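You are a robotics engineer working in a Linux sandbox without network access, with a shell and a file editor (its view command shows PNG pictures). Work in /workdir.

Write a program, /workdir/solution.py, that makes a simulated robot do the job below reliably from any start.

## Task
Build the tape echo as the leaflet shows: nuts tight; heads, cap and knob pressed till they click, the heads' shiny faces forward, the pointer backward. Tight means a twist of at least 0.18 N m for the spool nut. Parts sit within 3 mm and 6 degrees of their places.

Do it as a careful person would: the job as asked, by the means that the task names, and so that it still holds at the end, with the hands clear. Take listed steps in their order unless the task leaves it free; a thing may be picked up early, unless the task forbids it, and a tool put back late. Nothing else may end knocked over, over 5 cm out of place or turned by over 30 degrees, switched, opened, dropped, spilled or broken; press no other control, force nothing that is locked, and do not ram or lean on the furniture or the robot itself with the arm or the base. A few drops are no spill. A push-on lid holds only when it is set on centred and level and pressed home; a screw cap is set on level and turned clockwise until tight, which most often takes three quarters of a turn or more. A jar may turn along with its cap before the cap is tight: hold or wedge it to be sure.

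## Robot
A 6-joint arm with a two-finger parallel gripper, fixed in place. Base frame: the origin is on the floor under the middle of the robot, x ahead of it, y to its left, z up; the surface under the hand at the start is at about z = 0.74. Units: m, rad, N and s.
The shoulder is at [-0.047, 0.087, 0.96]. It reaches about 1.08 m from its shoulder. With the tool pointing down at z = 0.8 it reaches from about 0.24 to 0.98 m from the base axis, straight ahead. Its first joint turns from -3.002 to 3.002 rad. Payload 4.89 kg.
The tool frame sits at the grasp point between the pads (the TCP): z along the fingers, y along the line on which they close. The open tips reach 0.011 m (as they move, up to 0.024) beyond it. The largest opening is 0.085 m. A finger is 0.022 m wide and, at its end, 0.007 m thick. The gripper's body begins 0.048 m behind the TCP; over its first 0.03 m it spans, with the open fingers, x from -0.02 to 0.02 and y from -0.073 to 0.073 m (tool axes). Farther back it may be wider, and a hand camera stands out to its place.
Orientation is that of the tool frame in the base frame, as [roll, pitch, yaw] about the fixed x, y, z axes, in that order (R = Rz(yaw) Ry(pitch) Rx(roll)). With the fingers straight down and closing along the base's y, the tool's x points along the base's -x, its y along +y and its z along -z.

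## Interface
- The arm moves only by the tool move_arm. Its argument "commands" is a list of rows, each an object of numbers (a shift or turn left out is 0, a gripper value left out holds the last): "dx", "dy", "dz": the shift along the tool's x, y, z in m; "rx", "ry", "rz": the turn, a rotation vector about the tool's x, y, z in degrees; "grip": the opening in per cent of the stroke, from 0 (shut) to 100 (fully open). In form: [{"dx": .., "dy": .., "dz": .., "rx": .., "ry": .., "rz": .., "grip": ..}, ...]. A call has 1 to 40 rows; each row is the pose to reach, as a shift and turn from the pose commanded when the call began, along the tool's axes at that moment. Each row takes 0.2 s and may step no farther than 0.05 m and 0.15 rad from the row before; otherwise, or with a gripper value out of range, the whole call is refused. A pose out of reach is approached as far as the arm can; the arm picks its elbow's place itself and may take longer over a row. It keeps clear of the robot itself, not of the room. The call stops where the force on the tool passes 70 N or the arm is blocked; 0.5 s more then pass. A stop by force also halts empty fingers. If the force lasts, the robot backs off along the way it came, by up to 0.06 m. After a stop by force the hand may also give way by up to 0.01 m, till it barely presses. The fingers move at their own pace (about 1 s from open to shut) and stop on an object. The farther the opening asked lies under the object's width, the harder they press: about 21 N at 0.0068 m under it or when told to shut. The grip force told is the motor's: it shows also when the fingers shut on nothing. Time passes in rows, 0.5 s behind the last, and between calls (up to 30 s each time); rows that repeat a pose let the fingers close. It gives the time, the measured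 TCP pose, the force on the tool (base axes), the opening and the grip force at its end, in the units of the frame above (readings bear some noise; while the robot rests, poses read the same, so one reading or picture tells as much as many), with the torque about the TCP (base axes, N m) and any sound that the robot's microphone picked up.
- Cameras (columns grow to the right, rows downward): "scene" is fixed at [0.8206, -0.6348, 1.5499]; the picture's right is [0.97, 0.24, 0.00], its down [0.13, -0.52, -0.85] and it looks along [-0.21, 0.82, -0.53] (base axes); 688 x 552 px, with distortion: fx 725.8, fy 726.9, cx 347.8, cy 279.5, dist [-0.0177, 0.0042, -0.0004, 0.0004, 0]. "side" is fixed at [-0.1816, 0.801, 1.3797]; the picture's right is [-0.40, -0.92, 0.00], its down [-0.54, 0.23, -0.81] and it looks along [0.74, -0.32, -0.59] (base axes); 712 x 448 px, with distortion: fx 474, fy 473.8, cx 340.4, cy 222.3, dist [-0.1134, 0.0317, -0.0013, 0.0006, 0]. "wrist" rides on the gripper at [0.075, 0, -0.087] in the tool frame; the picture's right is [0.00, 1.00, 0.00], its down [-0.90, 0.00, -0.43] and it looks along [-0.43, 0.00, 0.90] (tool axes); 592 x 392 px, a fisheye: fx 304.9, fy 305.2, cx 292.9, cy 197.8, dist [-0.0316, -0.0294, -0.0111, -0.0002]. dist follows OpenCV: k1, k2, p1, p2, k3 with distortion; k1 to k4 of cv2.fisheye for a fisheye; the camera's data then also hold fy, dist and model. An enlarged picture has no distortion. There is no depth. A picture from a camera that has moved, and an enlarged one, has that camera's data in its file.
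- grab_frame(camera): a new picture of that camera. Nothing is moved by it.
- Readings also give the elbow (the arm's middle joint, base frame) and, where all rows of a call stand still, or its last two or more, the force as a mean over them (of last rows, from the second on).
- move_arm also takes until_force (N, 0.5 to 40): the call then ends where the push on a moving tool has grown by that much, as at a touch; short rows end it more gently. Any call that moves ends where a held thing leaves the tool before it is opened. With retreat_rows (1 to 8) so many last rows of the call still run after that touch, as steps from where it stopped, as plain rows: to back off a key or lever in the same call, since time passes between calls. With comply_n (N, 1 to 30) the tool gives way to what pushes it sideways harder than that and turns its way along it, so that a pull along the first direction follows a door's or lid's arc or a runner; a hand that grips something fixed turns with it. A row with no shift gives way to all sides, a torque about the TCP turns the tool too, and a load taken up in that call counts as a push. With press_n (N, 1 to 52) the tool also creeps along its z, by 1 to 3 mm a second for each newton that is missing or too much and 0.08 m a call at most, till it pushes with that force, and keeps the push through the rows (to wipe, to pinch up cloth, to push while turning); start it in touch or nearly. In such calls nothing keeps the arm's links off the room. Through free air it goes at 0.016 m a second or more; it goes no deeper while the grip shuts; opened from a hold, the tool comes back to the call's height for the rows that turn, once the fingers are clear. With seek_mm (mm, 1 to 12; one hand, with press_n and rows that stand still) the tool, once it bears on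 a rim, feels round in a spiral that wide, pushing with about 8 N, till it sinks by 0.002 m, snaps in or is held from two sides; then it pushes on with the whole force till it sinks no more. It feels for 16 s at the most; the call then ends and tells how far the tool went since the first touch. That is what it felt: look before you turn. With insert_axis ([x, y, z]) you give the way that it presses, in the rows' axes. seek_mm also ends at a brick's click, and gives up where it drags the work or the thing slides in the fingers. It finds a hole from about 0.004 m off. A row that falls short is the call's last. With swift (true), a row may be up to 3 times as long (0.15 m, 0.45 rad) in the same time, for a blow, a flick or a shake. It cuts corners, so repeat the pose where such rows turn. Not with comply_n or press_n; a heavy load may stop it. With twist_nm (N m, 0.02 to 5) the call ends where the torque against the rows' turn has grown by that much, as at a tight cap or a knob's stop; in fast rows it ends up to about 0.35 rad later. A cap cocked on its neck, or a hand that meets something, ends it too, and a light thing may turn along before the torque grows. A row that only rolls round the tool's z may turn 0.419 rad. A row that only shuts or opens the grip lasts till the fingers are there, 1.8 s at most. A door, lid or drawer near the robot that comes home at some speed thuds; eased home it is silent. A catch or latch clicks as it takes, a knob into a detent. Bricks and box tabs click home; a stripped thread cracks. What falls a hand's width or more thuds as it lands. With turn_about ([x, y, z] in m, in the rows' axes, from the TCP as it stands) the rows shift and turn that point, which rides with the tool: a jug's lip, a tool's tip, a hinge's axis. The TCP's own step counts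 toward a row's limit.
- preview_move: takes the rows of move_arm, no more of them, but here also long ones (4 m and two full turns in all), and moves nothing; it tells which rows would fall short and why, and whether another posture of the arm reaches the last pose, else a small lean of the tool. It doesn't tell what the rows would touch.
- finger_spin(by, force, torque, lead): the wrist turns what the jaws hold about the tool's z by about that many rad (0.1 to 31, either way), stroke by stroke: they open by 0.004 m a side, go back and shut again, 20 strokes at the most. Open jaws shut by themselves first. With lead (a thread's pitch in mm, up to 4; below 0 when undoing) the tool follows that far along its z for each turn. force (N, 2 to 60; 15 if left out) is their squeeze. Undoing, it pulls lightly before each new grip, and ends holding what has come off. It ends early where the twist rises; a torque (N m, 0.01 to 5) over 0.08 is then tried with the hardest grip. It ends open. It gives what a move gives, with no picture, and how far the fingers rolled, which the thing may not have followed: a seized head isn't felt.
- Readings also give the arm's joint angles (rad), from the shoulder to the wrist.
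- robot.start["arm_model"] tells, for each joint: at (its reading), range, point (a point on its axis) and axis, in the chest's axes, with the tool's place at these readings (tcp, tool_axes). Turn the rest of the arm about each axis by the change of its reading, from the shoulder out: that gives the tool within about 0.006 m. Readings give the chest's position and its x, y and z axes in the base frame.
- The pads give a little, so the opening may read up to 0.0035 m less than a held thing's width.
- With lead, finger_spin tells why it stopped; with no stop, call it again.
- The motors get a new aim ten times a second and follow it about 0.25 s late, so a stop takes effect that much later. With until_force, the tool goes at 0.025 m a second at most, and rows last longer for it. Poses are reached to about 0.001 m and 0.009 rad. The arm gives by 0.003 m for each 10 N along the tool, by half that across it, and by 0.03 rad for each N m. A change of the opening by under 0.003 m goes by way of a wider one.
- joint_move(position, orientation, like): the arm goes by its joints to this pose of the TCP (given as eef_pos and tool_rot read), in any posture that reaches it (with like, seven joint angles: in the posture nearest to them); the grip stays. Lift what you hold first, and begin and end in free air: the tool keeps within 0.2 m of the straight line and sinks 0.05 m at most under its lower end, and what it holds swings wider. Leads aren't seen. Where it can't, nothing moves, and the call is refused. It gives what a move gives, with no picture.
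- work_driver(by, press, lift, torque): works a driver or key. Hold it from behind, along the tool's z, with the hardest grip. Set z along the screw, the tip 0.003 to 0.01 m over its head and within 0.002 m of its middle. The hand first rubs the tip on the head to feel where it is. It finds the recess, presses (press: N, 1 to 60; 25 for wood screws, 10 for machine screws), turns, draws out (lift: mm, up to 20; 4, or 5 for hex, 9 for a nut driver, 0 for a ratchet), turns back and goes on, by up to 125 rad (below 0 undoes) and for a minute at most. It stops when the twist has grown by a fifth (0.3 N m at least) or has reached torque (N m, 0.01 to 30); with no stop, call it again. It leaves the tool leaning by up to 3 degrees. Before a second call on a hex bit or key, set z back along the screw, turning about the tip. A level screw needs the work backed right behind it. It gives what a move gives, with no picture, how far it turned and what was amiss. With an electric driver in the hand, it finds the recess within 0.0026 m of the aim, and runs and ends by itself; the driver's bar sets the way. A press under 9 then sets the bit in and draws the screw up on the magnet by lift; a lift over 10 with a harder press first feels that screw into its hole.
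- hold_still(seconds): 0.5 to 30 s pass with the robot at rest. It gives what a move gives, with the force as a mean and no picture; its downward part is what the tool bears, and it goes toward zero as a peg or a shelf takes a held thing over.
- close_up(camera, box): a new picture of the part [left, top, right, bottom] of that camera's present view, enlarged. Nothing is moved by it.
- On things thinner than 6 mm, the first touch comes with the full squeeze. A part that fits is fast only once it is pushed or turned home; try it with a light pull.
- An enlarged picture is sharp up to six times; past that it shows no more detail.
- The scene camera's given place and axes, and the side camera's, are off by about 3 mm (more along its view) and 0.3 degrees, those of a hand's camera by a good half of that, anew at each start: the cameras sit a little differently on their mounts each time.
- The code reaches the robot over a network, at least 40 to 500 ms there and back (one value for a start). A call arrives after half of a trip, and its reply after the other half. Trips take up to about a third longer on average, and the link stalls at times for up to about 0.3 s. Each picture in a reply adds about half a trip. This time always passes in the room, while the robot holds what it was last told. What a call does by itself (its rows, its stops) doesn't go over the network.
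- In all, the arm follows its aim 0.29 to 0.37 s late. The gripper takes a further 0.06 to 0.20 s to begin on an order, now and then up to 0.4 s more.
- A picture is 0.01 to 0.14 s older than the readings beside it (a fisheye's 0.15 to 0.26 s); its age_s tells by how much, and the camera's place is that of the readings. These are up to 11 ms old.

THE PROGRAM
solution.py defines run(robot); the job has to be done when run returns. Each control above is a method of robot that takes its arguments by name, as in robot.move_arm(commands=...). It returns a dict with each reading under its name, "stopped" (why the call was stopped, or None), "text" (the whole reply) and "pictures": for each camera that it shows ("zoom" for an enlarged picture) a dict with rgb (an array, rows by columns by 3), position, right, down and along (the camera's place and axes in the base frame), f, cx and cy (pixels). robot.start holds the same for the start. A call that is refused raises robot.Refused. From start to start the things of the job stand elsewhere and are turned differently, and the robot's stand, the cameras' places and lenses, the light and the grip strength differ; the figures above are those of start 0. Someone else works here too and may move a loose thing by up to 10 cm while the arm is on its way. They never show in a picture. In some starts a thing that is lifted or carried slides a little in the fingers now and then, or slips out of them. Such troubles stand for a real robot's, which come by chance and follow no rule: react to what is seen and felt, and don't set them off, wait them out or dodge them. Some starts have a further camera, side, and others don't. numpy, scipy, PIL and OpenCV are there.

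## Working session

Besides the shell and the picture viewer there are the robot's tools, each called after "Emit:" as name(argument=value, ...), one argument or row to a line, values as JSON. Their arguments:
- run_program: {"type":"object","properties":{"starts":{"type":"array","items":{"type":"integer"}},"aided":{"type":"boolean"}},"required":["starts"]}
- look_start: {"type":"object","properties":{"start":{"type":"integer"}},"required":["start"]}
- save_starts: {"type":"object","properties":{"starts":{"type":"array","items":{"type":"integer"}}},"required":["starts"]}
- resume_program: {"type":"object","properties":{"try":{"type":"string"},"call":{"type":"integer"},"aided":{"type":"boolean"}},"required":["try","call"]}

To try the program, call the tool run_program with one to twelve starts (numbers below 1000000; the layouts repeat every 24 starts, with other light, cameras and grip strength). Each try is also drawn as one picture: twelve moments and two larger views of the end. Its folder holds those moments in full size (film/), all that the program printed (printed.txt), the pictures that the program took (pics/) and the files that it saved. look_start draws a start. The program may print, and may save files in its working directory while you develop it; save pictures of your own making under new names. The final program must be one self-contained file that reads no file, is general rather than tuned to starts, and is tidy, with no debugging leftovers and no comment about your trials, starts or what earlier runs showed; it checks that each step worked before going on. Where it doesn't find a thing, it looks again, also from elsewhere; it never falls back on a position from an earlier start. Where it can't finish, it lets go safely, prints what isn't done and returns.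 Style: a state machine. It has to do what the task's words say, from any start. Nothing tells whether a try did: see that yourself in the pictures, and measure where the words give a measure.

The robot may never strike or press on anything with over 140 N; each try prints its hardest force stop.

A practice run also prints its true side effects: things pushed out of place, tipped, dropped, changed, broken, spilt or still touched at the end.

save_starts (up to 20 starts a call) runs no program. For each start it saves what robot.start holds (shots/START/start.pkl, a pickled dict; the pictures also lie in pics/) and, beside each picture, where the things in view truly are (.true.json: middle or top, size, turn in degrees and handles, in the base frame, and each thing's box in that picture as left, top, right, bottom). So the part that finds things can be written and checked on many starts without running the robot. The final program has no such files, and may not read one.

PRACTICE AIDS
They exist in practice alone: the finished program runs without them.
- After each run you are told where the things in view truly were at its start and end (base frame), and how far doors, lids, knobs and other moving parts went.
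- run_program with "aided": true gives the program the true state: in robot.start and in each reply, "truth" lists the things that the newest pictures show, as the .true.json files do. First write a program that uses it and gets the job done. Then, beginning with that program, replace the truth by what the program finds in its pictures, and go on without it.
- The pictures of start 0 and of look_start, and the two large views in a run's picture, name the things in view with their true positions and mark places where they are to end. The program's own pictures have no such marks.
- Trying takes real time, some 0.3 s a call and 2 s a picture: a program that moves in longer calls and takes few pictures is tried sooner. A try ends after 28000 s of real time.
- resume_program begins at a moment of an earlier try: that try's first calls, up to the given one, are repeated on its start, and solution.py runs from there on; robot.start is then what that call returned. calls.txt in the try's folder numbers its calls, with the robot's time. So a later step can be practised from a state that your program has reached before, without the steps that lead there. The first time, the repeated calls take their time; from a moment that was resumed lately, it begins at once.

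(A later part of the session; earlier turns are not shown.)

Emit:
run_program(
  starts=[44,45,46,47,48,49,50,51,52,53,54,55],
  aided=true,
)

```text
start 44: the program ran to its end; ended at 2383 s after 951 calls; force stops 0; side effects: none; picture: runs/024_start44/film.png
truly, at the start (base frame, m): head cover middle [0.78, 0.15, 0.766], turned -90.0 degrees; guide roller middle [0.923, -0.469, 0.75], turned 87.0 degrees; guide roller middle [0.774, -0.37, 0.76], turned -8.0 degrees; guide roller middle [0.69, -0.417, 0.76], turned -81.0 degrees; capstan sleeve middle [0.641, -0.388, 0.749], turned 79.0 degrees; pinch roller middle [0.814, -0.521, 0.748], turned 49.0 degrees; full spool middle [0.953, 0.17, 0.746], turned 59.0 degrees; empty spool middle [0.872, -0.403, 0.758], turned 96.0 degrees; erase head middle [0.652, -0.191, 0.75], turned -136.0 degrees; record head middle [0.652, -0.108, 0.751], turned -91.0 degrees; play head middle [0.704, 0.186, 0.762], turned -49.0 degrees; roller cap middle [0.789, -0.457, 0.759], turned -133.0 degrees; spool nut middle [0.591, -0.132, 0.746], turned 31.0 degrees; spool nut middle [0.589, -0.533, 0.746], turned 47.0 degrees; speed knob middle [0.652, -0.344, 0.749], turned -98.0 degrees
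truly, at the end (base frame, m): head cover middle [0.736, -0.103, 0.816], turned -90.0 degrees; guide roller middle [0.773, -0.232, 0.814], turned 48.0 degrees; guide roller middle [0.773, -0.008, 0.814], turned -28.0 degrees; guide roller middle [0.721, -0.022, 0.814], turned -69.0 degrees; capstan sleeve middle [0.763, -0.186, 0.815], turned 99.0 degrees; pinch roller middle [0.738, -0.186, 0.814], turned 44.0 degrees; full spool middle [0.831, -0.042, 0.814], turned -50.0 degrees; empty spool middle [0.831, -0.198, 0.814], turned 146.0 degrees; erase head middle [0.735, -0.072, 0.813], turned -90.0 degrees; record head middle [0.735, -0.102, 0.813], turned -90.0 degrees; play head middle [0.735, -0.132, 0.813], turned -90.0 degrees; roller cap middle [0.738, -0.186, 0.831], turned 151.0 degrees; spool nut middle [0.831, -0.198, 0.827], turned 156.0 degrees; spool nut middle [0.831, -0.042, 0.827], turned 33.0 degrees; speed knob middle [0.835, -0.12, 0.815], turned -89.0 degrees; sliding door middle [1.04, -0.131, 1.041], slid to 0.97 (shut 0.0, open 0.97)
truly, parts that move: sliding door slides from 0 (shut) to 970 (open) mm: 970 at the start, 970 to 970 on the way, 970 at the end
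FIND_DECK SURVEY . ins pic SET_DOWN ins pic RECOVER SEARCH ins ins pic SET_DOWN . . ins pic RECOVER SEARCH ins pic ins SEARCH ins pic RECOVER SEARCH ins SEARCH ins pic pic SET_DOWN . . ins pic RECOVER che SEARCH . ins pic SET_DOWN . . . ins pic RECOVER ins ins SEARCH ins SEARCH ins SEARCH ins SEARCH ins SEARCH ins ins pic SET_DOWN ins pic SET_DOWN ins pic RECOVER che SEARCH . ins pic RECOVER SEARCH . . ins pic car ins SCREW che ins pic RECOVER ins SEARCH ins SEARCH ins SEARCH ins SEARCH ins SEARCH ins pic ins pic SET_DOWN ins pic SET_DOWN ins pic car ins SCREW che ins pic RECOVER SEARCH ins pic SET_DOWN . REVIEW real 4443 s

start 45: the program ran to its end; ended at 2367 s after 962 calls; force stops 0; side effects: none; picture: runs/024_start45/film.png
truly, at the start (base frame, m): head cover middle [0.47, 0.64, 0.761], turned -21.0 degrees; guide roller middle [0.796, 0.106, 0.748], turned 130.0 degrees; guide roller middle [0.608, 0.274, 0.748], turned -24.0 degrees; guide roller middle [0.922, 0.298, 0.76], turned 6.0 degrees; capstan sleeve middle [0.97, 0.191, 0.761], turned 98.0 degrees; pinch roller middle [0.672, 0.247, 0.748], turned -22.0 degrees; full spool middle [0.619, 0.576, 0.758], turned -45.0 degrees; empty spool middle [1.005, 0.277, 0.754], turned 44.0 degrees; erase head middle [0.573, 0.511, 0.762], turned -20.0 degrees; record head middle [0.4, 0.496, 0.75], turned -38.0 degrees; play head middle [0.409, 0.527, 0.751], turned 139.0 degrees; roller cap middle [0.611, 0.334, 0.747], turned 178.0 degrees; spool nut middle [0.574, 0.677, 0.758], turned 103.0 degrees; spool nut middle [0.7, 0.176, 0.746], turned -103.0 degrees; speed knob middle [0.851, 0.274, 0.761], turned 57.0 degrees; tape echo deck middle [0.711, 0.4, 0.793], turned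 -45.0 degrees
truly, at the end (base frame, m): head cover middle [0.662, 0.376, 0.816], turned -45.0 degrees; guide roller middle [0.781, 0.312, 0.814], turned -179.0 degrees; guide roller middle [0.595, 0.424, 0.814], turned -29.0 degrees; guide roller middle [0.622, 0.47, 0.814], turned 82.0 degrees; capstan sleeve middle [0.741, 0.337, 0.815], turned 152.0 degrees; pinch roller middle [0.724, 0.32, 0.814], turned 47.0 degrees; full spool middle [0.687, 0.487, 0.814], turned -27.0 degrees; empty spool middle [0.798, 0.376, 0.814], turned 79.0 degrees; record head middle [0.662, 0.377, 0.813], turned -45.0 degrees; play head middle [0.683, 0.355, 0.813], turned -45.0 degrees; roller cap middle [0.724, 0.319, 0.831], turned -19.0 degrees; spool nut middle [0.798, 0.376, 0.827], turned -166.0 degrees; spool nut middle [0.688, 0.487, 0.827], turned -151.0 degrees; speed knob middle [0.777, 0.484, 0.765], turned 40.0 degrees; tape echo leaflet middle [0.831, 0.52, 0.888], turned -45.0 degrees; sliding door middle [0.899, 0.572, 1.041], slid to 0.97 (shut 0.0, open 0.97)
truly, parts that move: sliding door slides from 0 (shut) to 970 (open) mm: 970 at the start, 970 to 970 on the way, 970 at the end
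GIVEUP speed knob at 0, 50 mm on the deck
FIND_DECK SURVEY ins pic RECOVER SEARCH ins pic SET_DOWN . ins pic SET_DOWN . ins pic SET_DOWN ins pic RECOVER SEARCH ins pic SET_DOWN . ins pic RECOVER che SEARCH ins pic RECOVER che SEARCH . . . ins pic ins ins pic RECOVER SEARCH . . ins pic RECOVER ins SEARCH ins ins pic SET_DOWN . ins pic RECOVER SEARCH ins pic SET_DOWN ins pic RECOVER SEARCH . ins pic RECOVER che SEARCH ins pic car SET_DOWN . ins pic SET_DOWN . ins pic RECOVER SEARCH ins pic SET_DOWN ins pic SET_DOWN ins pic car ins SCREW che ins pic RECOVER SEARCH ins SEARCH ins pic SET_DOWN ins pic car ins SCREW che ins pic RECOVER SEARCH ins pic SEARCH ins SEARCH ins ins SEARCH ins SEARCH REVIEW real 4435 s

start 46: the program ran to its end; ended at 2326 s after 824 calls; force stops 0; side effects: none; picture: runs/024_start46/film.png
truly, at the start (base frame, m): head cover middle [0.611, 0.141, 0.766], turned 6.0 degrees; guide roller middle [0.73, -0.47, 0.76], turned -59.0 degrees; guide roller middle [0.481, -0.515, 0.748], turned 36.0 degrees; guide roller middle [0.628, -0.642, 0.748], turned -81.0 degrees; capstan sleeve middle [0.475, -0.357, 0.749], turned 110.0 degrees; pinch roller middle [0.56, -0.426, 0.76], turned 109.0 degrees; full spool middle [0.695, -0.03, 0.758], turned -90.0 degrees; empty spool middle [0.629, -0.506, 0.758], turned 34.0 degrees; erase head middle [0.561, 0.089, 0.762], turned -102.0 degrees; record head middle [0.755, 0.095, 0.75], turned -73.0 degrees; play head middle [0.636, -0.011, 0.762], turned -85.0 degrees; roller cap middle [0.51, -0.226, 0.747], turned -119.0 degrees; spool nut middle [0.661, 0.068, 0.758], turned 174.0 degrees; spool nut middle [0.382, -0.394, 0.746], turned -136.0 degrees; speed knob middle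 [0.549, -0.603, 0.755], turned -154.0 degrees; tape echo deck middle [0.635, -0.22, 0.793], turned -90.0 degrees
truly, at the end (base frame, m): head cover middle [0.584, -0.203, 0.816], turned 90.0 degrees; guide roller middle [0.623, -0.109, 0.814], turned -118.0 degrees; guide roller middle [0.571, -0.122, 0.814], turned 45.0 degrees; guide roller middle [0.623, -0.333, 0.814], turned -169.0 degrees; capstan sleeve middle [0.613, -0.287, 0.815], turned 129.0 degrees; pinch roller middle [0.588, -0.286, 0.814], turned 139.0 degrees; full spool middle [0.681, -0.143, 0.814], turned -92.0 degrees; empty spool middle [0.681, -0.299, 0.814], turned 34.0 degrees; erase head middle [0.585, -0.172, 0.813], turned -91.0 degrees; record head middle [0.585, -0.202, 0.813], turned -90.0 degrees; play head middle [0.585, -0.232, 0.813], turned -90.0 degrees; roller cap middle [0.588, -0.286, 0.831], turned 79.0 degrees; spool nut middle [0.681, -0.298, 0.827], turned 93.0 degrees; spool nut middle [0.681, -0.142, 0.827], turned 98.0 degrees; speed knob middle [0.685, -0.22, 0.815], turned -90.0 degrees; tape echo deck middle [0.635, -0.22, 0.793], turned -90.0 degrees
truly, parts that move: sliding door slides from 0 (shut) to 970 (open) mm: 970 at the start, 970 to 970 on the way, 970 at the end
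FIND_DECK SURVEY ins pic ins . ins pic RECOVER SEARCH . . ins pic RECOVER SEARCH ins pic RECOVER SEARCH ins pic SET_DOWN . . ins pic RECOVER SEARCH . ins pic RECOVER SEARCH . . . ins pic RECOVER ins SEARCH ins SEARCH ins SEARCH ins SEARCH ins SEARCH ins SEARCH ins SEARCH ins pic ins ins pic RECOVER che SEARCH . . . ins pic RECOVER SEARCH ins pic SET_DOWN ins pic car ins SCREW che ins pic car ins SCREW che ins pic SET_DOWN ins pic RECOVER che ins ins pic SEARCH . REVIEW real 4299 s

start 47: the program ran to its end; ended at 4464 s after 1388 calls; force stops 0; side effects: none; picture: runs/024_start47/film.png
truly, at the start (base frame, m): head cover middle [0.571, 0.688, 0.766], turned -79.0 degrees; guide roller middle [0.793, 0.169, 0.748], turned -49.0 degrees; guide roller middle [0.763, 0.248, 0.748], turned 49.0 degrees; guide roller middle [0.832, 0.135, 0.748], turned 139.0 degrees; capstan sleeve middle [0.924, 0.379, 0.761], turned -154.0 degrees; pinch roller middle [1.027, 0.269, 0.76], turned -157.0 degrees; full spool middle [0.61, 0.571, 0.758], turned 139.0 degrees; empty spool middle [0.808, 0.044, 0.746], turned -30.0 degrees; erase head middle [0.673, 0.318, 0.75], turned -22.0 degrees; record head middle [0.465, 0.613, 0.762], turned -176.0 degrees; play head middle [0.633, 0.355, 0.75], turned 170.0 degrees; roller cap middle [0.946, 0.115, 0.759], turned -62.0 degrees; spool nut middle [0.395, 0.481, 0.746], turned 18.0 degrees; spool nut middle [1.081, 0.23, 0.749], turned 6.0 degrees; speed knob middle [0.952, 0.25, 0.761], turned -128.0 degrees
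truly, at the end (base frame, m): head cover middle [0.525, 0.402, 0.757], turned -55.0 degrees; guide roller middle [0.631, 0.46, 0.814], turned -48.0 degrees; guide roller middle [0.507, 0.414, 0.748], turned -100.0 degrees; guide roller middle [0.657, 0.506, 0.814], turned -159.0 degrees; capstan sleeve middle [0.777, 0.374, 0.815], turned 180.0 degrees; pinch roller middle [0.759, 0.355, 0.814], turned 136.0 degrees; full spool middle [0.723, 0.524, 0.814], turned 123.0 degrees; empty spool middle [0.833, 0.413, 0.814], turned -139.0 degrees; erase head middle [0.676, 0.434, 0.813], turned -45.0 degrees; record head middle [0.697, 0.413, 0.813], turned -45.0 degrees; play head middle [0.719, 0.392, 0.813], turned -45.0 degrees; roller cap middle [0.759, 0.355, 0.831], turned 50.0 degrees; spool nut middle [0.833, 0.413, 0.827], turned 16.0 degrees; spool nut middle [0.723, 0.523, 0.827], turned -57.0 degrees; speed knob middle [0.781, 0.471, 0.815], turned -49.0 degrees; tape echo deck middle [0.746, 0.435, 0.793], turned -45.0 degrees
truly, parts that move: sliding door slides from 0 (shut) to 970 (open) mm: 970 at the start, 970 to 970 on the way, 970 at the end
GIVEUP head cover at -18, -50 mm on the deck
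GIVEUP guide roller at 112, -12 mm on the deck
H ins SEARCH ins SEARCH ins SEARCH ins SEARCH ins SEARCH ins SEARCH ins SEARCH ins SEARCH . ins pic SET_DOWN ins pic RECOVER ins SEARCH . ins pic SET_DOWN SET_DOWN ins pic RECOVER ins ins SEARCH ins pic RECOVER che SEARCH ins pic SET_DOWN SET_DOWN . . ins pic RECOVER SEARCH . ins pic RECOVER ins pic SET_DOWN ins pic car ins SCREW che ins ins ins pic ins pic SET_DOWN ins pic SET_DOWN ins pic RECOVER che ins SEARCH ins SEARCH ins SEARCH ins SEARCH ins SEARCH ins SEARCH ins ins SEARCH ins SEARCH ins SEARCH ins SEARCH ins SEARCH ins SEARCH ins SEARCH ins SEARCH ins SEARCH ins pic car ins SCREW che ins pic RECOVER che ins ins ins ins ins SEARCH ins SEARCH ins SEARCH ins SEARCH ins SEARCH . REVIEW real 7226 s

start 48: the program ran to its end; ended at 2002 s after 816 calls; force stops 0; side effects: echo nut1 on the floor; picture: runs/024_start48/film.png
truly, at the start (base frame, m): head cover middle [0.418, 0.792, 0.761], turned 128.0 degrees; guide roller middle [0.898, 0.355, 0.76], turned 162.0 degrees; guide roller middle [0.816, 0.348, 0.76], turned -138.0 degrees; guide roller middle [0.663, 0.212, 0.748], turned -50.0 degrees; capstan sleeve middle [0.809, 0.173, 0.749], turned -30.0 degrees; pinch roller middle [0.733, 0.338, 0.76], turned -165.0 degrees; full spool middle [0.269, 0.676, 0.755], turned -151.0 degrees; empty spool middle [0.781, 0.414, 0.758], turned -45.0 degrees; erase head middle [0.593, 0.346, 0.756], turned 100.0 degrees; record head middle [0.504, 0.73, 0.762], turned 126.0 degrees; play head middle [0.499, 0.824, 0.75], turned -133.0 degrees; roller cap middle [0.837, 0.265, 0.759], turned 133.0 degrees; spool nut middle [0.535, 0.786, 0.746], turned -25.0 degrees; spool nut middle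 [0.528, 0.284, 0.746], turned -64.0 degrees; speed knob middle [0.878, 0.293, 0.761], turned 48.0 degrees; tape echo deck middle [0.605, 0.506, 0.793], turned -45.0 degrees
truly, at the end (base frame, m): head cover middle [0.556, 0.483, 0.816], turned -45.0 degrees; guide roller middle [0.516, 0.577, 0.814], turned 139.0 degrees; guide roller middle [0.675, 0.418, 0.814], turned -122.0 degrees; guide roller middle [0.489, 0.53, 0.814], turned -63.0 degrees; capstan sleeve middle [0.636, 0.443, 0.815], turned 146.0 degrees; pinch roller middle [0.618, 0.426, 0.814], turned 180.0 degrees; full spool middle [0.581, 0.593, 0.814], turned -154.0 degrees; empty spool middle [0.692, 0.482, 0.814], turned -40.0 degrees; erase head middle [0.535, 0.504, 0.813], turned -45.0 degrees; record head middle [0.556, 0.483, 0.813], turned -45.0 degrees; play head middle [0.577, 0.462, 0.813], turned -45.0 degrees; roller cap middle [0.618, 0.426, 0.831], turned -70.0 degrees; spool nut middle [0.692, 0.483, 0.827], turned -51.0 degrees; spool nut middle [0.323, 0.242, 0.012], turned -155.0 degrees; speed knob middle [0.64, 0.541, 0.815], turned -46.0 degrees; tape echo deck middle [0.604, 0.506, 0.793], turned -45.0 degrees
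truly, parts that move: sliding door slides from 0 (shut) to 970 (open) mm: 970 at the start, 970 to 970 on the way, 970 at the end
GIVEUP spool nut at -78, 46 mm on the deck
FIND_DECK SURVEY ins pic SET_DOWN . ins pic RECOVER SEARCH ins pic ins ins pic SET_DOWN ins pic SET_DOWN . . ins pic RECOVER SEARCH ins pic pic RECOVER che SEARCH . . ins pic RECOVER SEARCH . . ins pic RECOVER SEARCH ins pic SET_DOWN ins pic car ins RECOVER che . ins pic ins pic SET_DOWN RECOVER ins ins pic RECOVER SEARCH ins pic RECOVER che SEARCH ins pic SET_DOWN . . . ins pic RECOVER SEARCH ins SEARCH ins SEARCH ins SEARCH ins SEARCH ins SEARCH ins SEARCH ins SEARCH ins pic SET_DOWN ins pic car ins SCREW che ins pic RECOVER SEARCH . REVIEW real 3917 s

start 49: the program ran to its end; ended at 2215 s after 820 calls; force stops 0; side effects: none; picture: runs/024_start49/film.png
truly, at the start (base frame, m): head cover middle [0.375, 0.728, 0.766], turned -45.0 degrees; guide roller middle [0.845, 0.442, 0.748], turned -145.0 degrees; guide roller middle [0.897, 0.424, 0.748], turned 57.0 degrees; guide roller middle [0.583, 0.354, 0.748], turned 178.0 degrees; capstan sleeve middle [0.524, 0.409, 0.749], turned 32.0 degrees; pinch roller middle [0.784, 0.344, 0.76], turned 4.0 degrees; full spool middle [0.464, 0.809, 0.755], turned 25.0 degrees; empty spool middle [0.655, 0.195, 0.746], turned -85.0 degrees; erase head middle [0.248, 0.739, 0.762], turned -40.0 degrees; record head middle [0.394, 0.853, 0.762], turned 101.0 degrees; play head middle [0.449, 0.428, 0.75], turned -44.0 degrees; roller cap middle [0.877, 0.268, 0.749], turned 31.0 degrees; spool nut middle [0.368, 0.799, 0.758], turned -34.0 degrees; spool nut middle [0.789, 0.433, 0.758], turned 21.0 degrees; speed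 knob middle [0.857, 0.382, 0.761], turned 87.0 degrees; tape echo deck middle [0.569, 0.541, 0.793], turned -45.0 degrees
truly, at the end (base frame, m): head cover middle [0.521, 0.517, 0.816], turned -45.0 degrees; guide roller middle [0.64, 0.452, 0.814], turned -109.0 degrees; guide roller middle [0.455, 0.564, 0.814], turned -17.0 degrees; guide roller middle [0.481, 0.612, 0.814], turned -137.0 degrees; capstan sleeve middle [0.601, 0.479, 0.815], turned 19.0 degrees; pinch roller middle [0.583, 0.46, 0.814], turned -28.0 degrees; full spool middle [0.546, 0.628, 0.814], turned -178.0 degrees; empty spool middle [0.657, 0.517, 0.814], turned -70.0 degrees; erase head middle [0.5, 0.539, 0.813], turned -45.0 degrees; record head middle [0.521, 0.518, 0.813], turned -45.0 degrees; play head middle [0.542, 0.497, 0.813], turned -45.0 degrees; roller cap middle [0.583, 0.461, 0.831], turned -108.0 degrees; spool nut middle [0.657, 0.518, 0.827], turned 46.0 degrees; spool nut middle [0.705, 0.564, 0.752], turned 136.0 degrees; speed knob middle [0.605, 0.576, 0.815], turned -41.0 degrees; tape echo deck middle [0.569, 0.54, 0.793], turned -45.0 degrees
truly, parts that move: sliding door slides from 0 (shut) to 970 (open) mm: 970 at the start, 970 to 970 on the way, 970 at the end
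GIVEUP spool nut at -78, 46 mm on the deck
FIND_DECK SURVEY ins pic RECOVER SEARCH ins pic SET_DOWN . . . ins pic RECOVER SEARCH ins pic RECOVER SEARCH ins SEARCH . ins pic RECOVER che SEARCH . . . . . ins pic SET_DOWN ins pic RECOVER SEARCH ins pic RECOVER SEARCH ins pic SET_DOWN . ins pic SET_DOWN ins pic RECOVER SEARCH . . ins pic RECOVER SEARCH ins SEARCH ins SEARCH ins SEARCH ins SEARCH ins SEARCH ins SEARCH ins SEARCH ins SEARCH ins SEARCH ins SEARCH ins pic RECOVER SEARCH ins ins SEARCH ins pic SET_DOWN ins pic SET_DOWN RECOVER SEARCH ins pic car ins SCREW che ins pic RECOVER SEARCH ins pic SET_DOWN ins pic SET_DOWN . REVIEW real 4218 s

start 50: the program ran to its end; ended at 2061 s after 726 calls; force stops 0; side effects: none; picture: runs/024_start50/film.png
truly, at the start (base frame, m): head cover middle [0.503, 0.779, 0.761], turned 81.0 degrees; guide roller middle [0.958, 0.318, 0.748], turned -58.0 degrees; guide roller middle [0.851, 0.134, 0.748], turned 4.0 degrees; guide roller middle [0.85, 0.188, 0.76], turned -40.0 degrees; capstan sleeve middle [0.72, 0.212, 0.748], turned -47.0 degrees; pinch roller middle [0.942, 0.196, 0.748], turned 56.0 degrees; full spool middle [0.548, 0.647, 0.758], turned -45.0 degrees; empty spool middle [0.823, 0.3, 0.758], turned -44.0 degrees; erase head middle [0.387, 0.654, 0.762], turned -143.0 degrees; record head middle [0.561, 0.363, 0.75], turned 93.0 degrees; play head middle [0.52, 0.589, 0.762], turned 99.0 degrees; roller cap middle [0.53, 0.408, 0.747], turned -16.0 degrees; spool nut middle [0.268, 0.487, 0.746], turned 23.0 degrees; spool nut middle [0.743, 0.142, 0.746], turned 82.0 degrees; speed knob middle [0.973, 0.25, 0.753], turned -145.0 degrees; tape echo deck middle [0.64,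 0.47, 0.793], turned -45.0 degrees
truly, at the end (base frame, m): head cover middle [0.592, 0.448, 0.816], turned -45.0 degrees; guide roller middle [0.711, 0.383, 0.814], turned -3.0 degrees; guide roller middle [0.526, 0.495, 0.814], turned 8.0 degrees; guide roller middle [0.552, 0.542, 0.814], turned -35.0 degrees; capstan sleeve middle [0.67, 0.409, 0.815], turned -37.0 degrees; pinch roller middle [0.653, 0.391, 0.814], turned 82.0 degrees; full spool middle [0.617, 0.558, 0.814], turned -49.0 degrees; empty spool middle [0.727, 0.449, 0.814], turned -39.0 degrees; erase head middle [0.57, 0.47, 0.813], turned -45.0 degrees; record head middle [0.592, 0.448, 0.813], turned -45.0 degrees; play head middle [0.613, 0.427, 0.813], turned -45.0 degrees; roller cap middle [0.653, 0.391, 0.831], turned -136.0 degrees; spool nut middle [0.727, 0.448, 0.827], turned -168.0 degrees; spool nut middle [0.617, 0.559, 0.827], turned -99.0 degrees; speed knob middle [0.675, 0.506, 0.815], turned -45.0 degrees; tape echo leaflet middle [0.76, 0.591, 0.888], turned -45.0 degrees
truly, parts that move: sliding door slides from 0 (shut) to 970 (open) mm: 970 at the start, 970 to 970 on the way, 970 at the end
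FIND_DECK SURVEY . . ins pic RECOVER SEARCH ins pic SET_DOWN . ins pic RECOVER che SEARCH ins pic RECOVER che SEARCH . . . . ins pic SET_DOWN . . ins pic ins ins pic RECOVER SEARCH ins pic SET_DOWN ins pic RECOVER SEARCH ins pic SET_DOWN . . . ins pic RECOVER SEARCH ins pic car ins SCREW che ins pic RECOVER SEARCH ins pic SET_DOWN ins pic SET_DOWN ins pic car ins SCREW che ins pic SET_DOWN RECOVER SEARCH ins pic SET_DOWN ins pic RECOVER SEARCH ins pic SET_DOWN SET_DOWN . REVIEW real 3694 s

start 51: the program ran to its end; ended at 1872 s after 614 calls; force stops 0; side effects: echo roller1 is still touched; picture: runs/024_start51/film.png
truly, at the start (base frame, m): head cover middle [0.356, 0.651, 0.761], turned -108.0 degrees; guide roller middle [0.83, 0.306, 0.76], turned 154.0 degrees; guide roller middle [0.79, 0.168, 0.748], turned 26.0 degrees; guide roller middle [0.941, 0.318, 0.76], turned -176.0 degrees; capstan sleeve middle [0.88, 0.396, 0.761], turned -171.0 degrees; pinch roller middle [0.725, 0.227, 0.748], turned -122.0 degrees; full spool middle [0.523, 0.658, 0.758], turned 62.0 degrees; empty spool middle [0.941, 0.198, 0.746], turned 2.0 degrees; erase head middle [0.538, 0.758, 0.762], turned -18.0 degrees; record head middle [0.489, 0.764, 0.762], turned -108.0 degrees; play head middle [0.571, 0.712, 0.762], turned -17.0 degrees; roller cap middle [0.868, 0.157, 0.747], turned 123.0 degrees; spool nut middle [0.59, 0.817, 0.746], turned -117.0 degrees; spool nut middle [0.836, 0.436, 0.758], turned 32.0 degrees; speed knob middle [0.825, 0.246, 0.761], turned -171.0 degrees
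truly, at the end (base frame, m): head cover middle [0.628, 0.484, 0.816], turned -45.0 degrees; guide roller middle [0.746, 0.418, 0.814], turned 170.0 degrees; guide roller middle [0.69, 0.425, 0.885], turned -165.0 degrees; guide roller middle [0.56, 0.529, 0.814], turned 150.0 degrees; capstan sleeve middle [0.706, 0.443, 0.815], turned -115.0 degrees; pinch roller middle [0.689, 0.425, 0.814], turned 132.0 degrees; full spool middle [0.523, 0.658, 0.758], turned 62.0 degrees; empty spool middle [0.941, 0.198, 0.746], turned 2.0 degrees; erase head middle [0.606, 0.504, 0.813], turned -45.0 degrees; record head middle [0.627, 0.483, 0.813], turned -45.0 degrees; play head middle [0.648, 0.462, 0.813], turned -45.0 degrees; roller cap middle [0.706, 0.356, 0.809], turned 175.0 degrees; spool nut middle [0.59, 0.817, 0.746], turned -117.0 degrees; spool nut middle [0.836, 0.436, 0.758], turned 32.0 degrees; speed knob middle [0.825, 0.246, 0.761], turned -171.0 degrees; tape echo deck middle [0.675, 0.506, 0.793], turned -45.0 degrees
truly, parts that move: sliding door slides from 0 (shut) to 970 (open) mm: 970 at the start, 970 to 970 on the way, 970 at the end
GIVEUP guide roller at -112, -12 mm on the deck
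Not done: roller cap at 66, -47 mm on the deck
Not done: full spool at -78, 46 mm on the deck
Not done: empty spool at 78, 46 mm on the deck
Not done: spool nut at -78, 46 mm on the deck
Not done: spool nut at 78, 46 mm on the deck
Not done: speed knob at 0, 50 mm on the deck
VER SEARCH ins SEARCH ins SEARCH ins SEARCH ins SEARCH ins SEARCH ins SEARCH ins SEARCH . . ins pic RECOVER che SEARCH ins pic SET_DOWN . ins pic SET_DOWN ins pic RECOVER ins pic RECOVER SEARCH ins pic SET_DOWN ins pic car car SET_DOWN RECOVER car SET_DOWN RECOVER car SET_DOWN RECOVER car SET_DOWN RECOVER car SET_DOWN RECOVER car SET_DOWN RECOVER car SET_DOWN RECOVER car SET_DOWN RECOVER car SET_DOWN RECOVER car SET_DOWN RECOVER car SET_DOWN RECOVER car SET_DOWN RECOVER car SET_DOWN RECOVER car SET_DOWN RECOVER car SET_DOWN RECOVER car SET_DOWN RECOVER car SET_DOWN RECOVER car SET_DOWN RECOVER car SET_DOWN RECOVER car SET_DOWN RECOVER car SET_DOWN RECOVER car SET_DOWN RECOVER LET_GO SET_DOWN real 3501 s

start 52: the program ran to its end; ended at 2523 s after 842 calls; force stops 0; side effects: none; picture: runs/024_start52/film.png
truly, at the start (base frame, m): head cover middle [0.481, 0.622, 0.766], turned -45.0 degrees; guide roller middle [0.984, 0.189, 0.748], turned 30.0 degrees; guide roller middle [0.846, 0.259, 0.76], turned 80.0 degrees; guide roller middle [0.954, 0.114, 0.748], turned 155.0 degrees; capstan sleeve middle [0.996, 0.238, 0.761], turned -1.0 degrees; pinch roller middle [0.95, 0.257, 0.76], turned 180.0 degrees; full spool middle [0.327, 0.542, 0.746], turned -44.0 degrees; empty spool middle [0.686, 0.112, 0.746], turned 173.0 degrees; erase head middle [0.576, 0.636, 0.762], turned 73.0 degrees; record head middle [0.553, 0.574, 0.762], turned 45.0 degrees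; play head middle [0.595, 0.588, 0.762], turned 26.0 degrees; roller cap middle [0.647, 0.261, 0.747], turned -75.0 degrees; spool nut middle [0.546, 0.696, 0.758], turned -72.0 degrees; spool nut middle [0.781, 0.119, 0.746], turned 56.0 degrees; speed knob middle [0.815, 0.193, 0.761], turned -17.0 degrees
truly, at the end (base frame, m): head cover middle [0.627, 0.413, 0.816], turned -45.0 degrees; guide roller middle [0.561, 0.458, 0.814], turned 5.0 degrees; guide roller middle [0.588, 0.505, 0.814], turned 120.0 degrees; guide roller middle [0.746, 0.347, 0.814], turned 39.0 degrees; capstan sleeve middle [0.707, 0.372, 0.815], turned -137.0 degrees; pinch roller middle [0.689, 0.355, 0.814], turned -167.0 degrees; full spool middle [0.652, 0.522, 0.814], turned -68.0 degrees; empty spool middle [0.763, 0.412, 0.814], turned 178.0 degrees; erase head middle [0.606, 0.433, 0.813], turned -45.0 degrees; record head middle [0.627, 0.412, 0.813], turned -45.0 degrees; play head middle [0.648, 0.391, 0.813], turned -46.0 degrees; roller cap middle [0.689, 0.355, 0.831], turned 119.0 degrees; spool nut middle [0.735, 0.523, 0.758], turned 62.0 degrees; spool nut middle [0.653, 0.522, 0.827], turned 100.0 degrees; speed knob middle [0.711, 0.47, 0.815], turned -46.0 degrees; tape echo deck middle [0.675, 0.435, 0.793], turned -45.0 degrees
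truly, parts that move: sliding door slides from 0 (shut) to 970 (open) mm: 970 at the start, 970 to 970 on the way, 970 at the end
GIVEUP spool nut at 78, 46 mm on the deck
FIND_DECK SURVEY . . ins pic SET_DOWN ins pic car RECOVER SEARCH ins pic SET_DOWN ins pic SET_DOWN . ins pic RECOVER SEARCH ins pic RECOVER che SEARCH ins pic SET_DOWN . . . ins pic RECOVER SEARCH . ins pic RECOVER SEARCH . . ins pic RECOVER SEARCH ins pic SET_DOWN ins pic RECOVER che SEARCH ins pic SET_DOWN . . . ins pic car ins SCREW che ins pic RECOVER SEARCH ins pic SEARCH ins SEARCH ins SEARCH ins pic ins pic pic ins SEARCH ins SEARCH ins pic ins pic ins SEARCH ins SEARCH ins SEARCH ins SEARCH ins SEARCH ins ins SEARCH ins SEARCH ins SEARCH ins pic RECOVER SEARCH ins pic SET_DOWN . REVIEW real 4338 s

start 53: the program ran to its end; ended at 3449 s after 1027 calls; force stops 0; side effects: echo cap on the floor; picture: runs/024_start53/film.png
truly, at the start (base frame, m): head cover middle [0.41, 0.693, 0.766], turned -45.0 degrees; guide roller middle [0.852, 0.321, 0.76], turned 119.0 degrees; guide roller middle [0.895, 0.205, 0.748], turned 80.0 degrees; guide roller middle [0.794, 0.292, 0.76], turned -135.0 degrees; capstan sleeve middle [0.923, 0.272, 0.749], turned 4.0 degrees; pinch roller middle [0.916, 0.354, 0.756], turned -69.0 degrees; full spool middle [0.412, 0.851, 0.755], turned 170.0 degrees; empty spool middle [0.657, 0.26, 0.746], turned 136.0 degrees; erase head middle [0.323, 0.745, 0.762], turned 46.0 degrees; record head middle [0.531, 0.811, 0.75], turned -139.0 degrees; play head middle [0.532, 0.387, 0.75], turned 37.0 degrees; roller cap middle [0.743, 0.24, 0.759], turned -161.0 degrees; spool nut middle [0.325, 0.638, 0.758], turned -105.0 degrees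; spool nut middle [0.532, 0.32, 0.746], turned 66.0 degrees; speed knob middle [0.684, 0.202, 0.749], turned -128.0 degrees; tape echo deck middle [0.604, 0.506, 0.793], turned -45.0 degrees
truly, at the end (base frame, m): head cover middle [0.556, 0.482, 0.816], turned 135.0 degrees; guide roller middle [0.49, 0.528, 0.814], turned 115.0 degrees; guide roller middle [0.517, 0.575, 0.814], turned 71.0 degrees; guide roller middle [0.675, 0.418, 0.814], turned -144.0 degrees; capstan sleeve middle [0.635, 0.442, 0.815], turned 52.0 degrees; pinch roller middle [0.618, 0.424, 0.814], turned -51.0 degrees; full spool middle [0.581, 0.592, 0.814], turned 171.0 degrees; empty spool middle [0.692, 0.483, 0.814], turned 121.0 degrees; erase head middle [0.535, 0.503, 0.813], turned -45.0 degrees; record head middle [0.556, 0.482, 0.813], turned -45.0 degrees; play head middle [0.578, 0.461, 0.813], turned -45.0 degrees; roller cap middle [0.377, 0.226, 0.009], turned 130.0 degrees; spool nut middle [0.692, 0.482, 0.827], turned -70.0 degrees; spool nut middle [0.582, 0.593, 0.827], turned 62.0 degrees; speed knob middle [0.64, 0.54, 0.815], turned -44.0 degrees; tape echo deck middle [0.604, 0.505, 0.793], turned -45.0 degrees
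truly, parts that move: sliding door slides from 0 (shut) to 970 (open) mm: 970 at the start, 970 to 970 on the way, 970 at the end
GIVEUP roller cap at 66, -47 mm on the deck
RECOVER SEARCH ins pic SET_DOWN . . ins pic RECOVER SEARCH ins SEARCH ins SEARCH ins SEARCH ins pic SET_DOWN . . ins pic car car ins che SEARCH . ins pic SET_DOWN . ins pic RECOVER SEARCH ins SEARCH ins pic SET_DOWN ins pic RECOVER che SEARCH ins pic ins ins SEARCH ins SEARCH ins pic ins SEARCH ins SEARCH ins SEARCH ins SEARCH ins SEARCH ins SEARCH ins SEARCH ins SEARCH ins SEARCH ins SEARCH ins SEARCH ins SEARCH ins SEARCH ins SEARCH ins SEARCH ins SEARCH ins pic ins SEARCH ins SEARCH ins SEARCH ins ins SEARCH ins ins SEARCH ins ins ins SEARCH ins SEARCH ins SEARCH ins pic SET_DOWN . . ins pic car ins SCREW che ins pic RECOVER SEARCH ins pic car ins SCREW che ins pic RECOVER SEARCH . REVIEW real 5654 s

start 54: the program ran to its end; ended at 2018 s after 876 calls; force stops 0; side effects: none; picture: runs/024_start54/film.png
truly, at the start (base frame, m): head cover middle [0.545, 0.84, 0.761], turned 93.0 degrees; guide roller middle [0.832, 0.252, 0.76], turned -66.0 degrees; guide roller middle [0.986, 0.361, 0.748], turned 29.0 degrees; guide roller middle [0.77, 0.231, 0.75], turned 137.0 degrees; capstan sleeve middle [0.87, 0.272, 0.761], turned 90.0 degrees; pinch roller middle [0.602, 0.34, 0.748], turned 9.0 degrees; full spool middle [0.583, 0.682, 0.758], turned -45.0 degrees; empty spool middle [0.968, 0.228, 0.746], turned -82.0 degrees; erase head middle [0.354, 0.594, 0.75], turned 69.0 degrees; record head middle [0.424, 0.762, 0.762], turned 13.0 degrees; play head middle [0.389, 0.625, 0.75], turned -133.0 degrees; roller cap middle [0.6, 0.411, 0.747], turned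 -166.0 degrees; spool nut middle [0.392, 0.694, 0.758], turned 63.0 degrees; spool nut middle [0.639, 0.282, 0.746], turned 123.0 degrees; speed knob middle [0.92, 0.149, 0.749], turned -15.0 degrees
truly, at the end (base frame, m): head cover middle [0.627, 0.483, 0.816], turned 135.0 degrees; guide roller middle [0.587, 0.576, 0.814], turned -61.0 degrees; guide roller middle [0.561, 0.529, 0.814], turned 51.0 degrees; guide roller middle [0.746, 0.417, 0.814], turned -98.0 degrees; capstan sleeve middle [0.706, 0.443, 0.815], turned 95.0 degrees; pinch roller middle [0.689, 0.426, 0.814], turned 30.0 degrees; full spool middle [0.653, 0.593, 0.814], turned -60.0 degrees; empty spool middle [0.763, 0.482, 0.814], turned -92.0 degrees; erase head middle [0.606, 0.504, 0.813], turned -45.0 degrees; record head middle [0.627, 0.483, 0.813], turned -45.0 degrees; play head middle [0.649, 0.462, 0.813], turned -45.0 degrees; roller cap middle [0.689, 0.426, 0.831], turned 118.0 degrees; spool nut middle [0.763, 0.483, 0.827], turned -26.0 degrees; spool nut middle [0.653, 0.593, 0.827], turned 79.0 degrees; speed knob middle [0.711, 0.541, 0.815], turned -47.0 degrees; tape echo leaflet middle [0.796, 0.627, 0.888], turned -45.0 degrees
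truly, parts that move: sliding door slides from 0 (shut) to 970 (open) mm: 970 at the start, 970 to 970 on the way, 970 at the end
FIND_DECK SURVEY . ins pic ins ins pic RECOVER che SEARCH ins pic SET_DOWN RECOVER SEARCH ins pic SET_DOWN . . ins pic SET_DOWN ins pic RECOVER che SEARCH ins pic RECOVER che SEARCH ins pic SET_DOWN ins pic car car SET_DOWN . ins pic SET_DOWN . . ins pic SET_DOWN . . ins pic RECOVER che SEARCH . ins pic RECOVER che SEARCH ins pic SET_DOWN ins pic RECOVER SEARCH ins pic SET_DOWN RECOVER SEARCH . ins pic . . ins pic car ins SCREW che ins pic RECOVER SEARCH ins pic SET_DOWN ins pic SET_DOWN ins pic SET_DOWN ins ins pic car ins SCREW che ins pic RECOVER SEARCH ins pic SET_DOWN SET_DOWN . REVIEW real 3867 s

start 55: the program ran to its end; ended at 1929 s after 816 calls; force stops 0; side effects: none; picture: runs/024_start55/film.png
truly, at the start (base frame, m): head cover middle [0.622, 0.41, 0.766], turned -45.0 degrees; guide roller middle [0.927, -0.093, 0.748], turned 175.0 degrees; guide roller middle [0.97, -0.023, 0.76], turned 140.0 degrees; guide roller middle [0.842, -0.005, 0.748], turned 125.0 degrees; capstan sleeve middle [0.87, -0.041, 0.749], turned 159.0 degrees; pinch roller middle [1.059, -0.099, 0.748], turned 51.0 degrees; full spool middle [0.636, 0.529, 0.758], turned 74.0 degrees; empty spool middle [0.705, 0.029, 0.746], turned 38.0 degrees; erase head middle [0.757, 0.403, 0.762], turned 80.0 degrees; record head middle [0.745, 0.509, 0.75], turned 120.0 degrees; play head middle [0.704, 0.113, 0.75], turned -9.0 degrees; roller cap middle [0.912, 0.001, 0.759], turned 111.0 degrees; spool nut middle [0.537, 0.426, 0.758], turned -143.0 degrees; spool nut middle [0.923, 0.054, 0.758], turned -110.0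 degrees; speed knob middle [1.01, -0.158, 0.749], turned -173.0 degrees
truly, at the end (base frame, m): head cover middle [0.77, 0.2, 0.816], turned 135.0 degrees; guide roller middle [0.888, 0.135, 0.814], turned -162.0 degrees; guide roller middle [0.703, 0.246, 0.814], turned 36.0 degrees; guide roller middle [0.73, 0.293, 0.814], turned 130.0 degrees; capstan sleeve middle [0.848, 0.161, 0.815], turned 32.0 degrees; pinch roller middle [0.83, 0.143, 0.814], turned 15.0 degrees; full spool middle [0.794, 0.31, 0.814], turned -141.0 degrees; empty spool middle [0.904, 0.2, 0.814], turned 2.0 degrees; erase head middle [0.748, 0.221, 0.813], turned -45.0 degrees; record head middle [0.769, 0.2, 0.813], turned -45.0 degrees; play head middle [0.79, 0.179, 0.813], turned -45.0 degrees; roller cap middle [0.83, 0.143, 0.831], turned -100.0 degrees; spool nut middle [0.795, 0.31, 0.827], turned 159.0 degrees; spool nut middle [0.905, 0.2, 0.827], turned -120.0 degrees; speed knob middle [0.852, 0.258, 0.815], turned -45.0 degrees; tape echo leaflet middle [0.937, 0.343, 0.888], turned -45.0 degrees
truly, parts that move: sliding door slides from 0 (shut) to 970 (open) mm: 970 at the start, 970 to 970 on the way, 970 at the end; iron heat dial turns from 0 (shut) to 270 (open) degrees: 0 at the start, 0 to 0 on the way, 0 at the end
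FIND_DECK SURVEY . ins pic ins ins pic SET_DOWN . . ins pic RECOVER SEARCH ins pic RECOVER che SEARCH . ins pic RECOVER SEARCH ins pic SET_DOWN . . . ins pic RECOVER che SEARCH ins pic SET_DOWN RECOVER SEARCH ins pic SET_DOWN ins pic SET_DOWN . ins pic SET_DOWN . ins pic RECOVER SEARCH ins pic SET_DOWN ins pic SET_DOWN ins pic RECOVER SEARCH ins pic SET_DOWN . ins pic RECOVER SEARCH . . ins pic RECOVER che SEARCH ins pic SET_DOWN ins pic SET_DOWN ins pic car ins SCREW che ins pic car ins SCREW che ins pic RECOVER SEARCH ins pic SET_DOWN . REVIEW real 3718 s
```

```bash
cd /workdir; grep -v "^    [0-9p]" runs/024_start51/log.txt | cut -c1-200 | awk '/LETTING FALL guide/{f=1} f' | head -60
```

```text
   LETTING FALL guide roller [67.5, -73.8, 74.1]
RECOVER guide roller [real 1433 s, robot 816 s]
CHOOSE guide roller [real 1435 s, robot 820 s]
SEARCH guide roller [real 1435 s, robot 820 s]
   found FLAT roller cap sc 0.55 w 0.296 at [110.2, -153.0, -53.0] tilt 90.0 yaw 144.6 | err [-222.5, 162.1, 1.4] true tilt 0 yaw 168
   stray FLAT guide roller sc 0.30 w 0.193 at [-44.5, -24.4, 11.0] tilt 90.0 yaw 86.6 | err [67.0, -9.5, -1.5] true tilt 0 yaw -165
   stray LODG guide roller sc 0.34 w 0.192 at [-5.1, -69.4, 43.3] tilt 100.8 yaw -179.8 | err [63.1, -69.2, 30.7] true tilt 0 yaw -165
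INSPECT guide roller [real 1491 s, robot 838 s]
   recognise FLAT guide roller sc 0.10 w 0.065 at [-33.6, -12.3, 11.0] tilt 90.0 yaw -158.4 | err [83.3, -8.7, -1.5] true tilt 0 yaw -165
   found FLAT speed knob sc 0.33 w 0.197 at [-266.6, 144.2, -48.0] tilt 90.0 yaw -12.4 | err [-235.7, 549.8, -7.5] true tilt 0 yaw -126
CHOOSE guide roller [real 1504 s, robot 854 s]
SEARCH guide roller [real 1504 s, robot 854 s]
INSPECT guide roller [real 1504 s, robot 854 s]
   found FLAT capstan sleeve sc 0.34 w 0.192 at [-284.2, 214.8, -54.0] tilt 90.0 yaw 8.8 | err [-253.2, 462.1, -13.6] true tilt 0 yaw -126
CHOOSE guide roller [real 1511 s, robot 858 s]
SEARCH guide roller [real 1511 s, robot 858 s]
   found LEAN roller cap sc 0.36 w 0.175 at [-147.4, 113.5, -52.6] tilt 27.9 yaw 45.7 | err [-216.2, 532.7, 1.8] true tilt 0 yaw 168
   stray FLAT guide roller sc 0.30 w 0.205 at [3.4, 9.2, 8.5] tilt 0.0 yaw 47.0 | err [124.7, -19.7, -4.0] true tilt 0 yaw -165
   stray LODG guide roller sc 0.27 w 0.157 at [-14.8, -1.7, 10.8] tilt 53.3 yaw -23.2 | err [104.2, -14.5, -1.7] true tilt 0 yaw -165
INSPECT guide roller [real 1745 s, robot 913 s]
   recognise FLAT guide roller sc 0.22 w 0.152 at [-2.0, 9.9, 11.0] tilt 90.0 yaw -148.6 | err [121.4, -15.4, -1.5] true tilt 0 yaw -165
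   recognise FLAT guide roller sc 0.19 w 0.131 at [9.1, 6.4, 8.5] tilt 0.0 yaw 45.2 | err [126.7, -25.7, -4.0] true tilt 0 yaw -165
   recognise FLAT guide roller sc 0.15 w 0.108 at [8.4, 19.8, 8.5] tilt 0.0 yaw 44.5 | err [135.8, -15.7, -4.0] true tilt 0 yaw -165
   recognise FLAT guide roller sc 0.16 w 0.106 at [4.5, 2.7, 11.0] tilt 90.0 yaw 9.0 | err [120.9, -25.1, -1.5] true tilt 0 yaw -165
   recognise LODG guide roller sc 0.21 w 0.116 at [3.2, 13.6, 8.0] tilt 71.7 yaw -162.0 | err [127.7, -16.4, -4.6] true tilt 0 yaw -165
   recognise FLAT guide roller sc 0.15 w 0.100 at [-0.0, 0.3, 11.0] tilt 90.0 yaw 73.9 | err [116.0, -23.5, -1.5] true tilt 0 yaw -165
   found FLAT spool nut sc 0.35 w 0.216 at [150.2, 113.9, -49.0] tilt 90.0 yaw -105.0 | err [26.5, 43.5, -5.5] true tilt 0 yaw 77
CHOOSE guide roller [real 1816 s, robot 965 s]
SEARCH guide roller [real 1816 s, robot 965 s]
INSPECT guide roller [real 1816 s, robot 965 s]
   recognise FLAT guide roller sc 0.19 w 0.126 at [-7.7, 6.6, 11.0] tilt 90.0 yaw 57.9 | err [115.0, -13.6, -1.5] true tilt 0 yaw -165
   recognise FLAT guide roller sc 0.15 w 0.108 at [-11.3, 2.1, 8.5] tilt 0.0 yaw 45.8 | err [109.3, -14.3, -4.0] true tilt 0 yaw -165
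   recognise FLAT guide roller sc 0.17 w 0.121 at [0.7, 11.5, 8.5] tilt 0.0 yaw 48.2 | err [124.4, -16.1, -4.0] true tilt 0 yaw -165
   recognise LODG guide roller sc 0.21 w 0.111 at [-0.3, 3.8, 16.4] tilt 142.5 yaw -71.9 | err [118.3, -20.8, 3.9] true tilt 0 yaw -165
   recognise FLAT guide roller sc 0.14 w 0.094 at [0.0, 14.6, 11.0] tilt 90.0 yaw 117.8 | err [126.2, -13.4, -1.5] true tilt 0 yaw -165
   recognise FLAT guide roller sc 0.13 w 0.084 at [-0.5, -1.7, 11.0] tilt 90.0 yaw 82.6 | err [114.2, -24.6, -1.5] true tilt 0 yaw -165
CHOOSE guide roller [real 1882 s, robot 995 s]
SEARCH guide roller [real 1882 s, robot 995 s]
   stray LODG guide roller sc 0.27 w 0.148 at [-81.6, 0.2, 5.7] tilt 104.5 yaw -0.2 | err [58.2, 34.1, -6.8] true tilt 0 yaw -165
INSPECT guide roller [real 2080 s, robot 1089 s]
   recognise FLAT guide roller sc 0.17 w 0.118 at [-80.2, 9.3, 8.5] tilt 0.0 yaw 44.9 | err [65.7, 39.5, -4.0] true tilt 0 yaw -165
   recognise FLAT guide roller sc 0.10 w 0.069 at [-74.3, 6.5, 11.0] tilt 90.0 yaw 91.7 | err [67.9, 33.4, -1.5] true tilt 0 yaw -165
   recognise FLAT guide roller sc 0.09 w 0.064 at [-69.7, 20.0, 8.5] tilt 0.0 yaw 45.1 | err [80.7, 39.7, -4.0] true tilt 0 yaw -165
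   recognise FLAT guide roller sc 0.06 w 0.042 at [-71.9, 23.2, 11.0] tilt 90.0 yaw -93.8 | err [81.4, 43.5, -1.5] true tilt 0 yaw -165
CHOOSE guide roller [real 2116 s, robot 1104 s]
SEARCH guide roller [real 2116 s, robot 1104 s]
   found FLAT roller cap sc 0.37 w 0.212 at [-133.0, 105.0, -44.2] tilt 0.0 yaw 45.0 | err [-211.9, 516.5, 10.3] true tilt 0 yaw 168
   stray LODG guide roller sc 0.34 w 0.186 at [-134.5, 119.9, -14.9] tilt 10.3 yaw 44.6 | err [105.6, 156.1, -27.5] true tilt 0 yaw -165
INSPECT guide roller [real 2225 s, robot 1154 s]
   recognise FLAT guide roller sc 0.20 w 0.130 at [-126.6, 94.2, 11.0] tilt 90.0 yaw -15.8 | err [92.9, 132.4, -1.5] true tilt 0 yaw -165
   recognise LODG guide roller sc 0.21 w 0.122 at [-132.8, 109.7, 0.2] tilt 98.1 yaw -4.1 | err [99.5, 147.7, -12.3] true tilt 0 yaw -165
   recognise FLAT guide roller sc 0.16 w 0.099 at [-126.0, 81.6, 11.0] tilt 90.0 yaw -8.0 | err [84.5, 123.0, -1.5] true tilt 0 yaw -165
CHOOSE guide roller [real 2273 s, robot 1183 s]
SEARCH guide roller [real 2273 s, robot 1183 s]
   found LEAN roller cap sc 0.35 w 0.188 at [380.3, -1.1, -52.2] tilt 33.1 yaw 44.5 | err [75.8, 78.5, 2.2] true tilt 0 yaw 168
   found FLAT capstan sleeve sc 0.33 w 0.181 at [363.0, 95.5, -42.0] tilt 90.0 yaw -176.1 | err [120.0, -80.0, -1.6] true tilt 0 yaw -126
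   stray FLAT guide roller sc 0.32 w 0.213 at [379.0, -7.0, -51.0] tilt 90.0 yaw 142.9 | err [108.8, -73.8, -9.5] true tilt 0 yaw -161
INSPECT guide roller [real 2303 s, robot 1192 s]
CHOOSE guide roller [real 2326 s, robot 1209 s]
SEARCH guide roller [real 2326 s, robot 1209 s]
```

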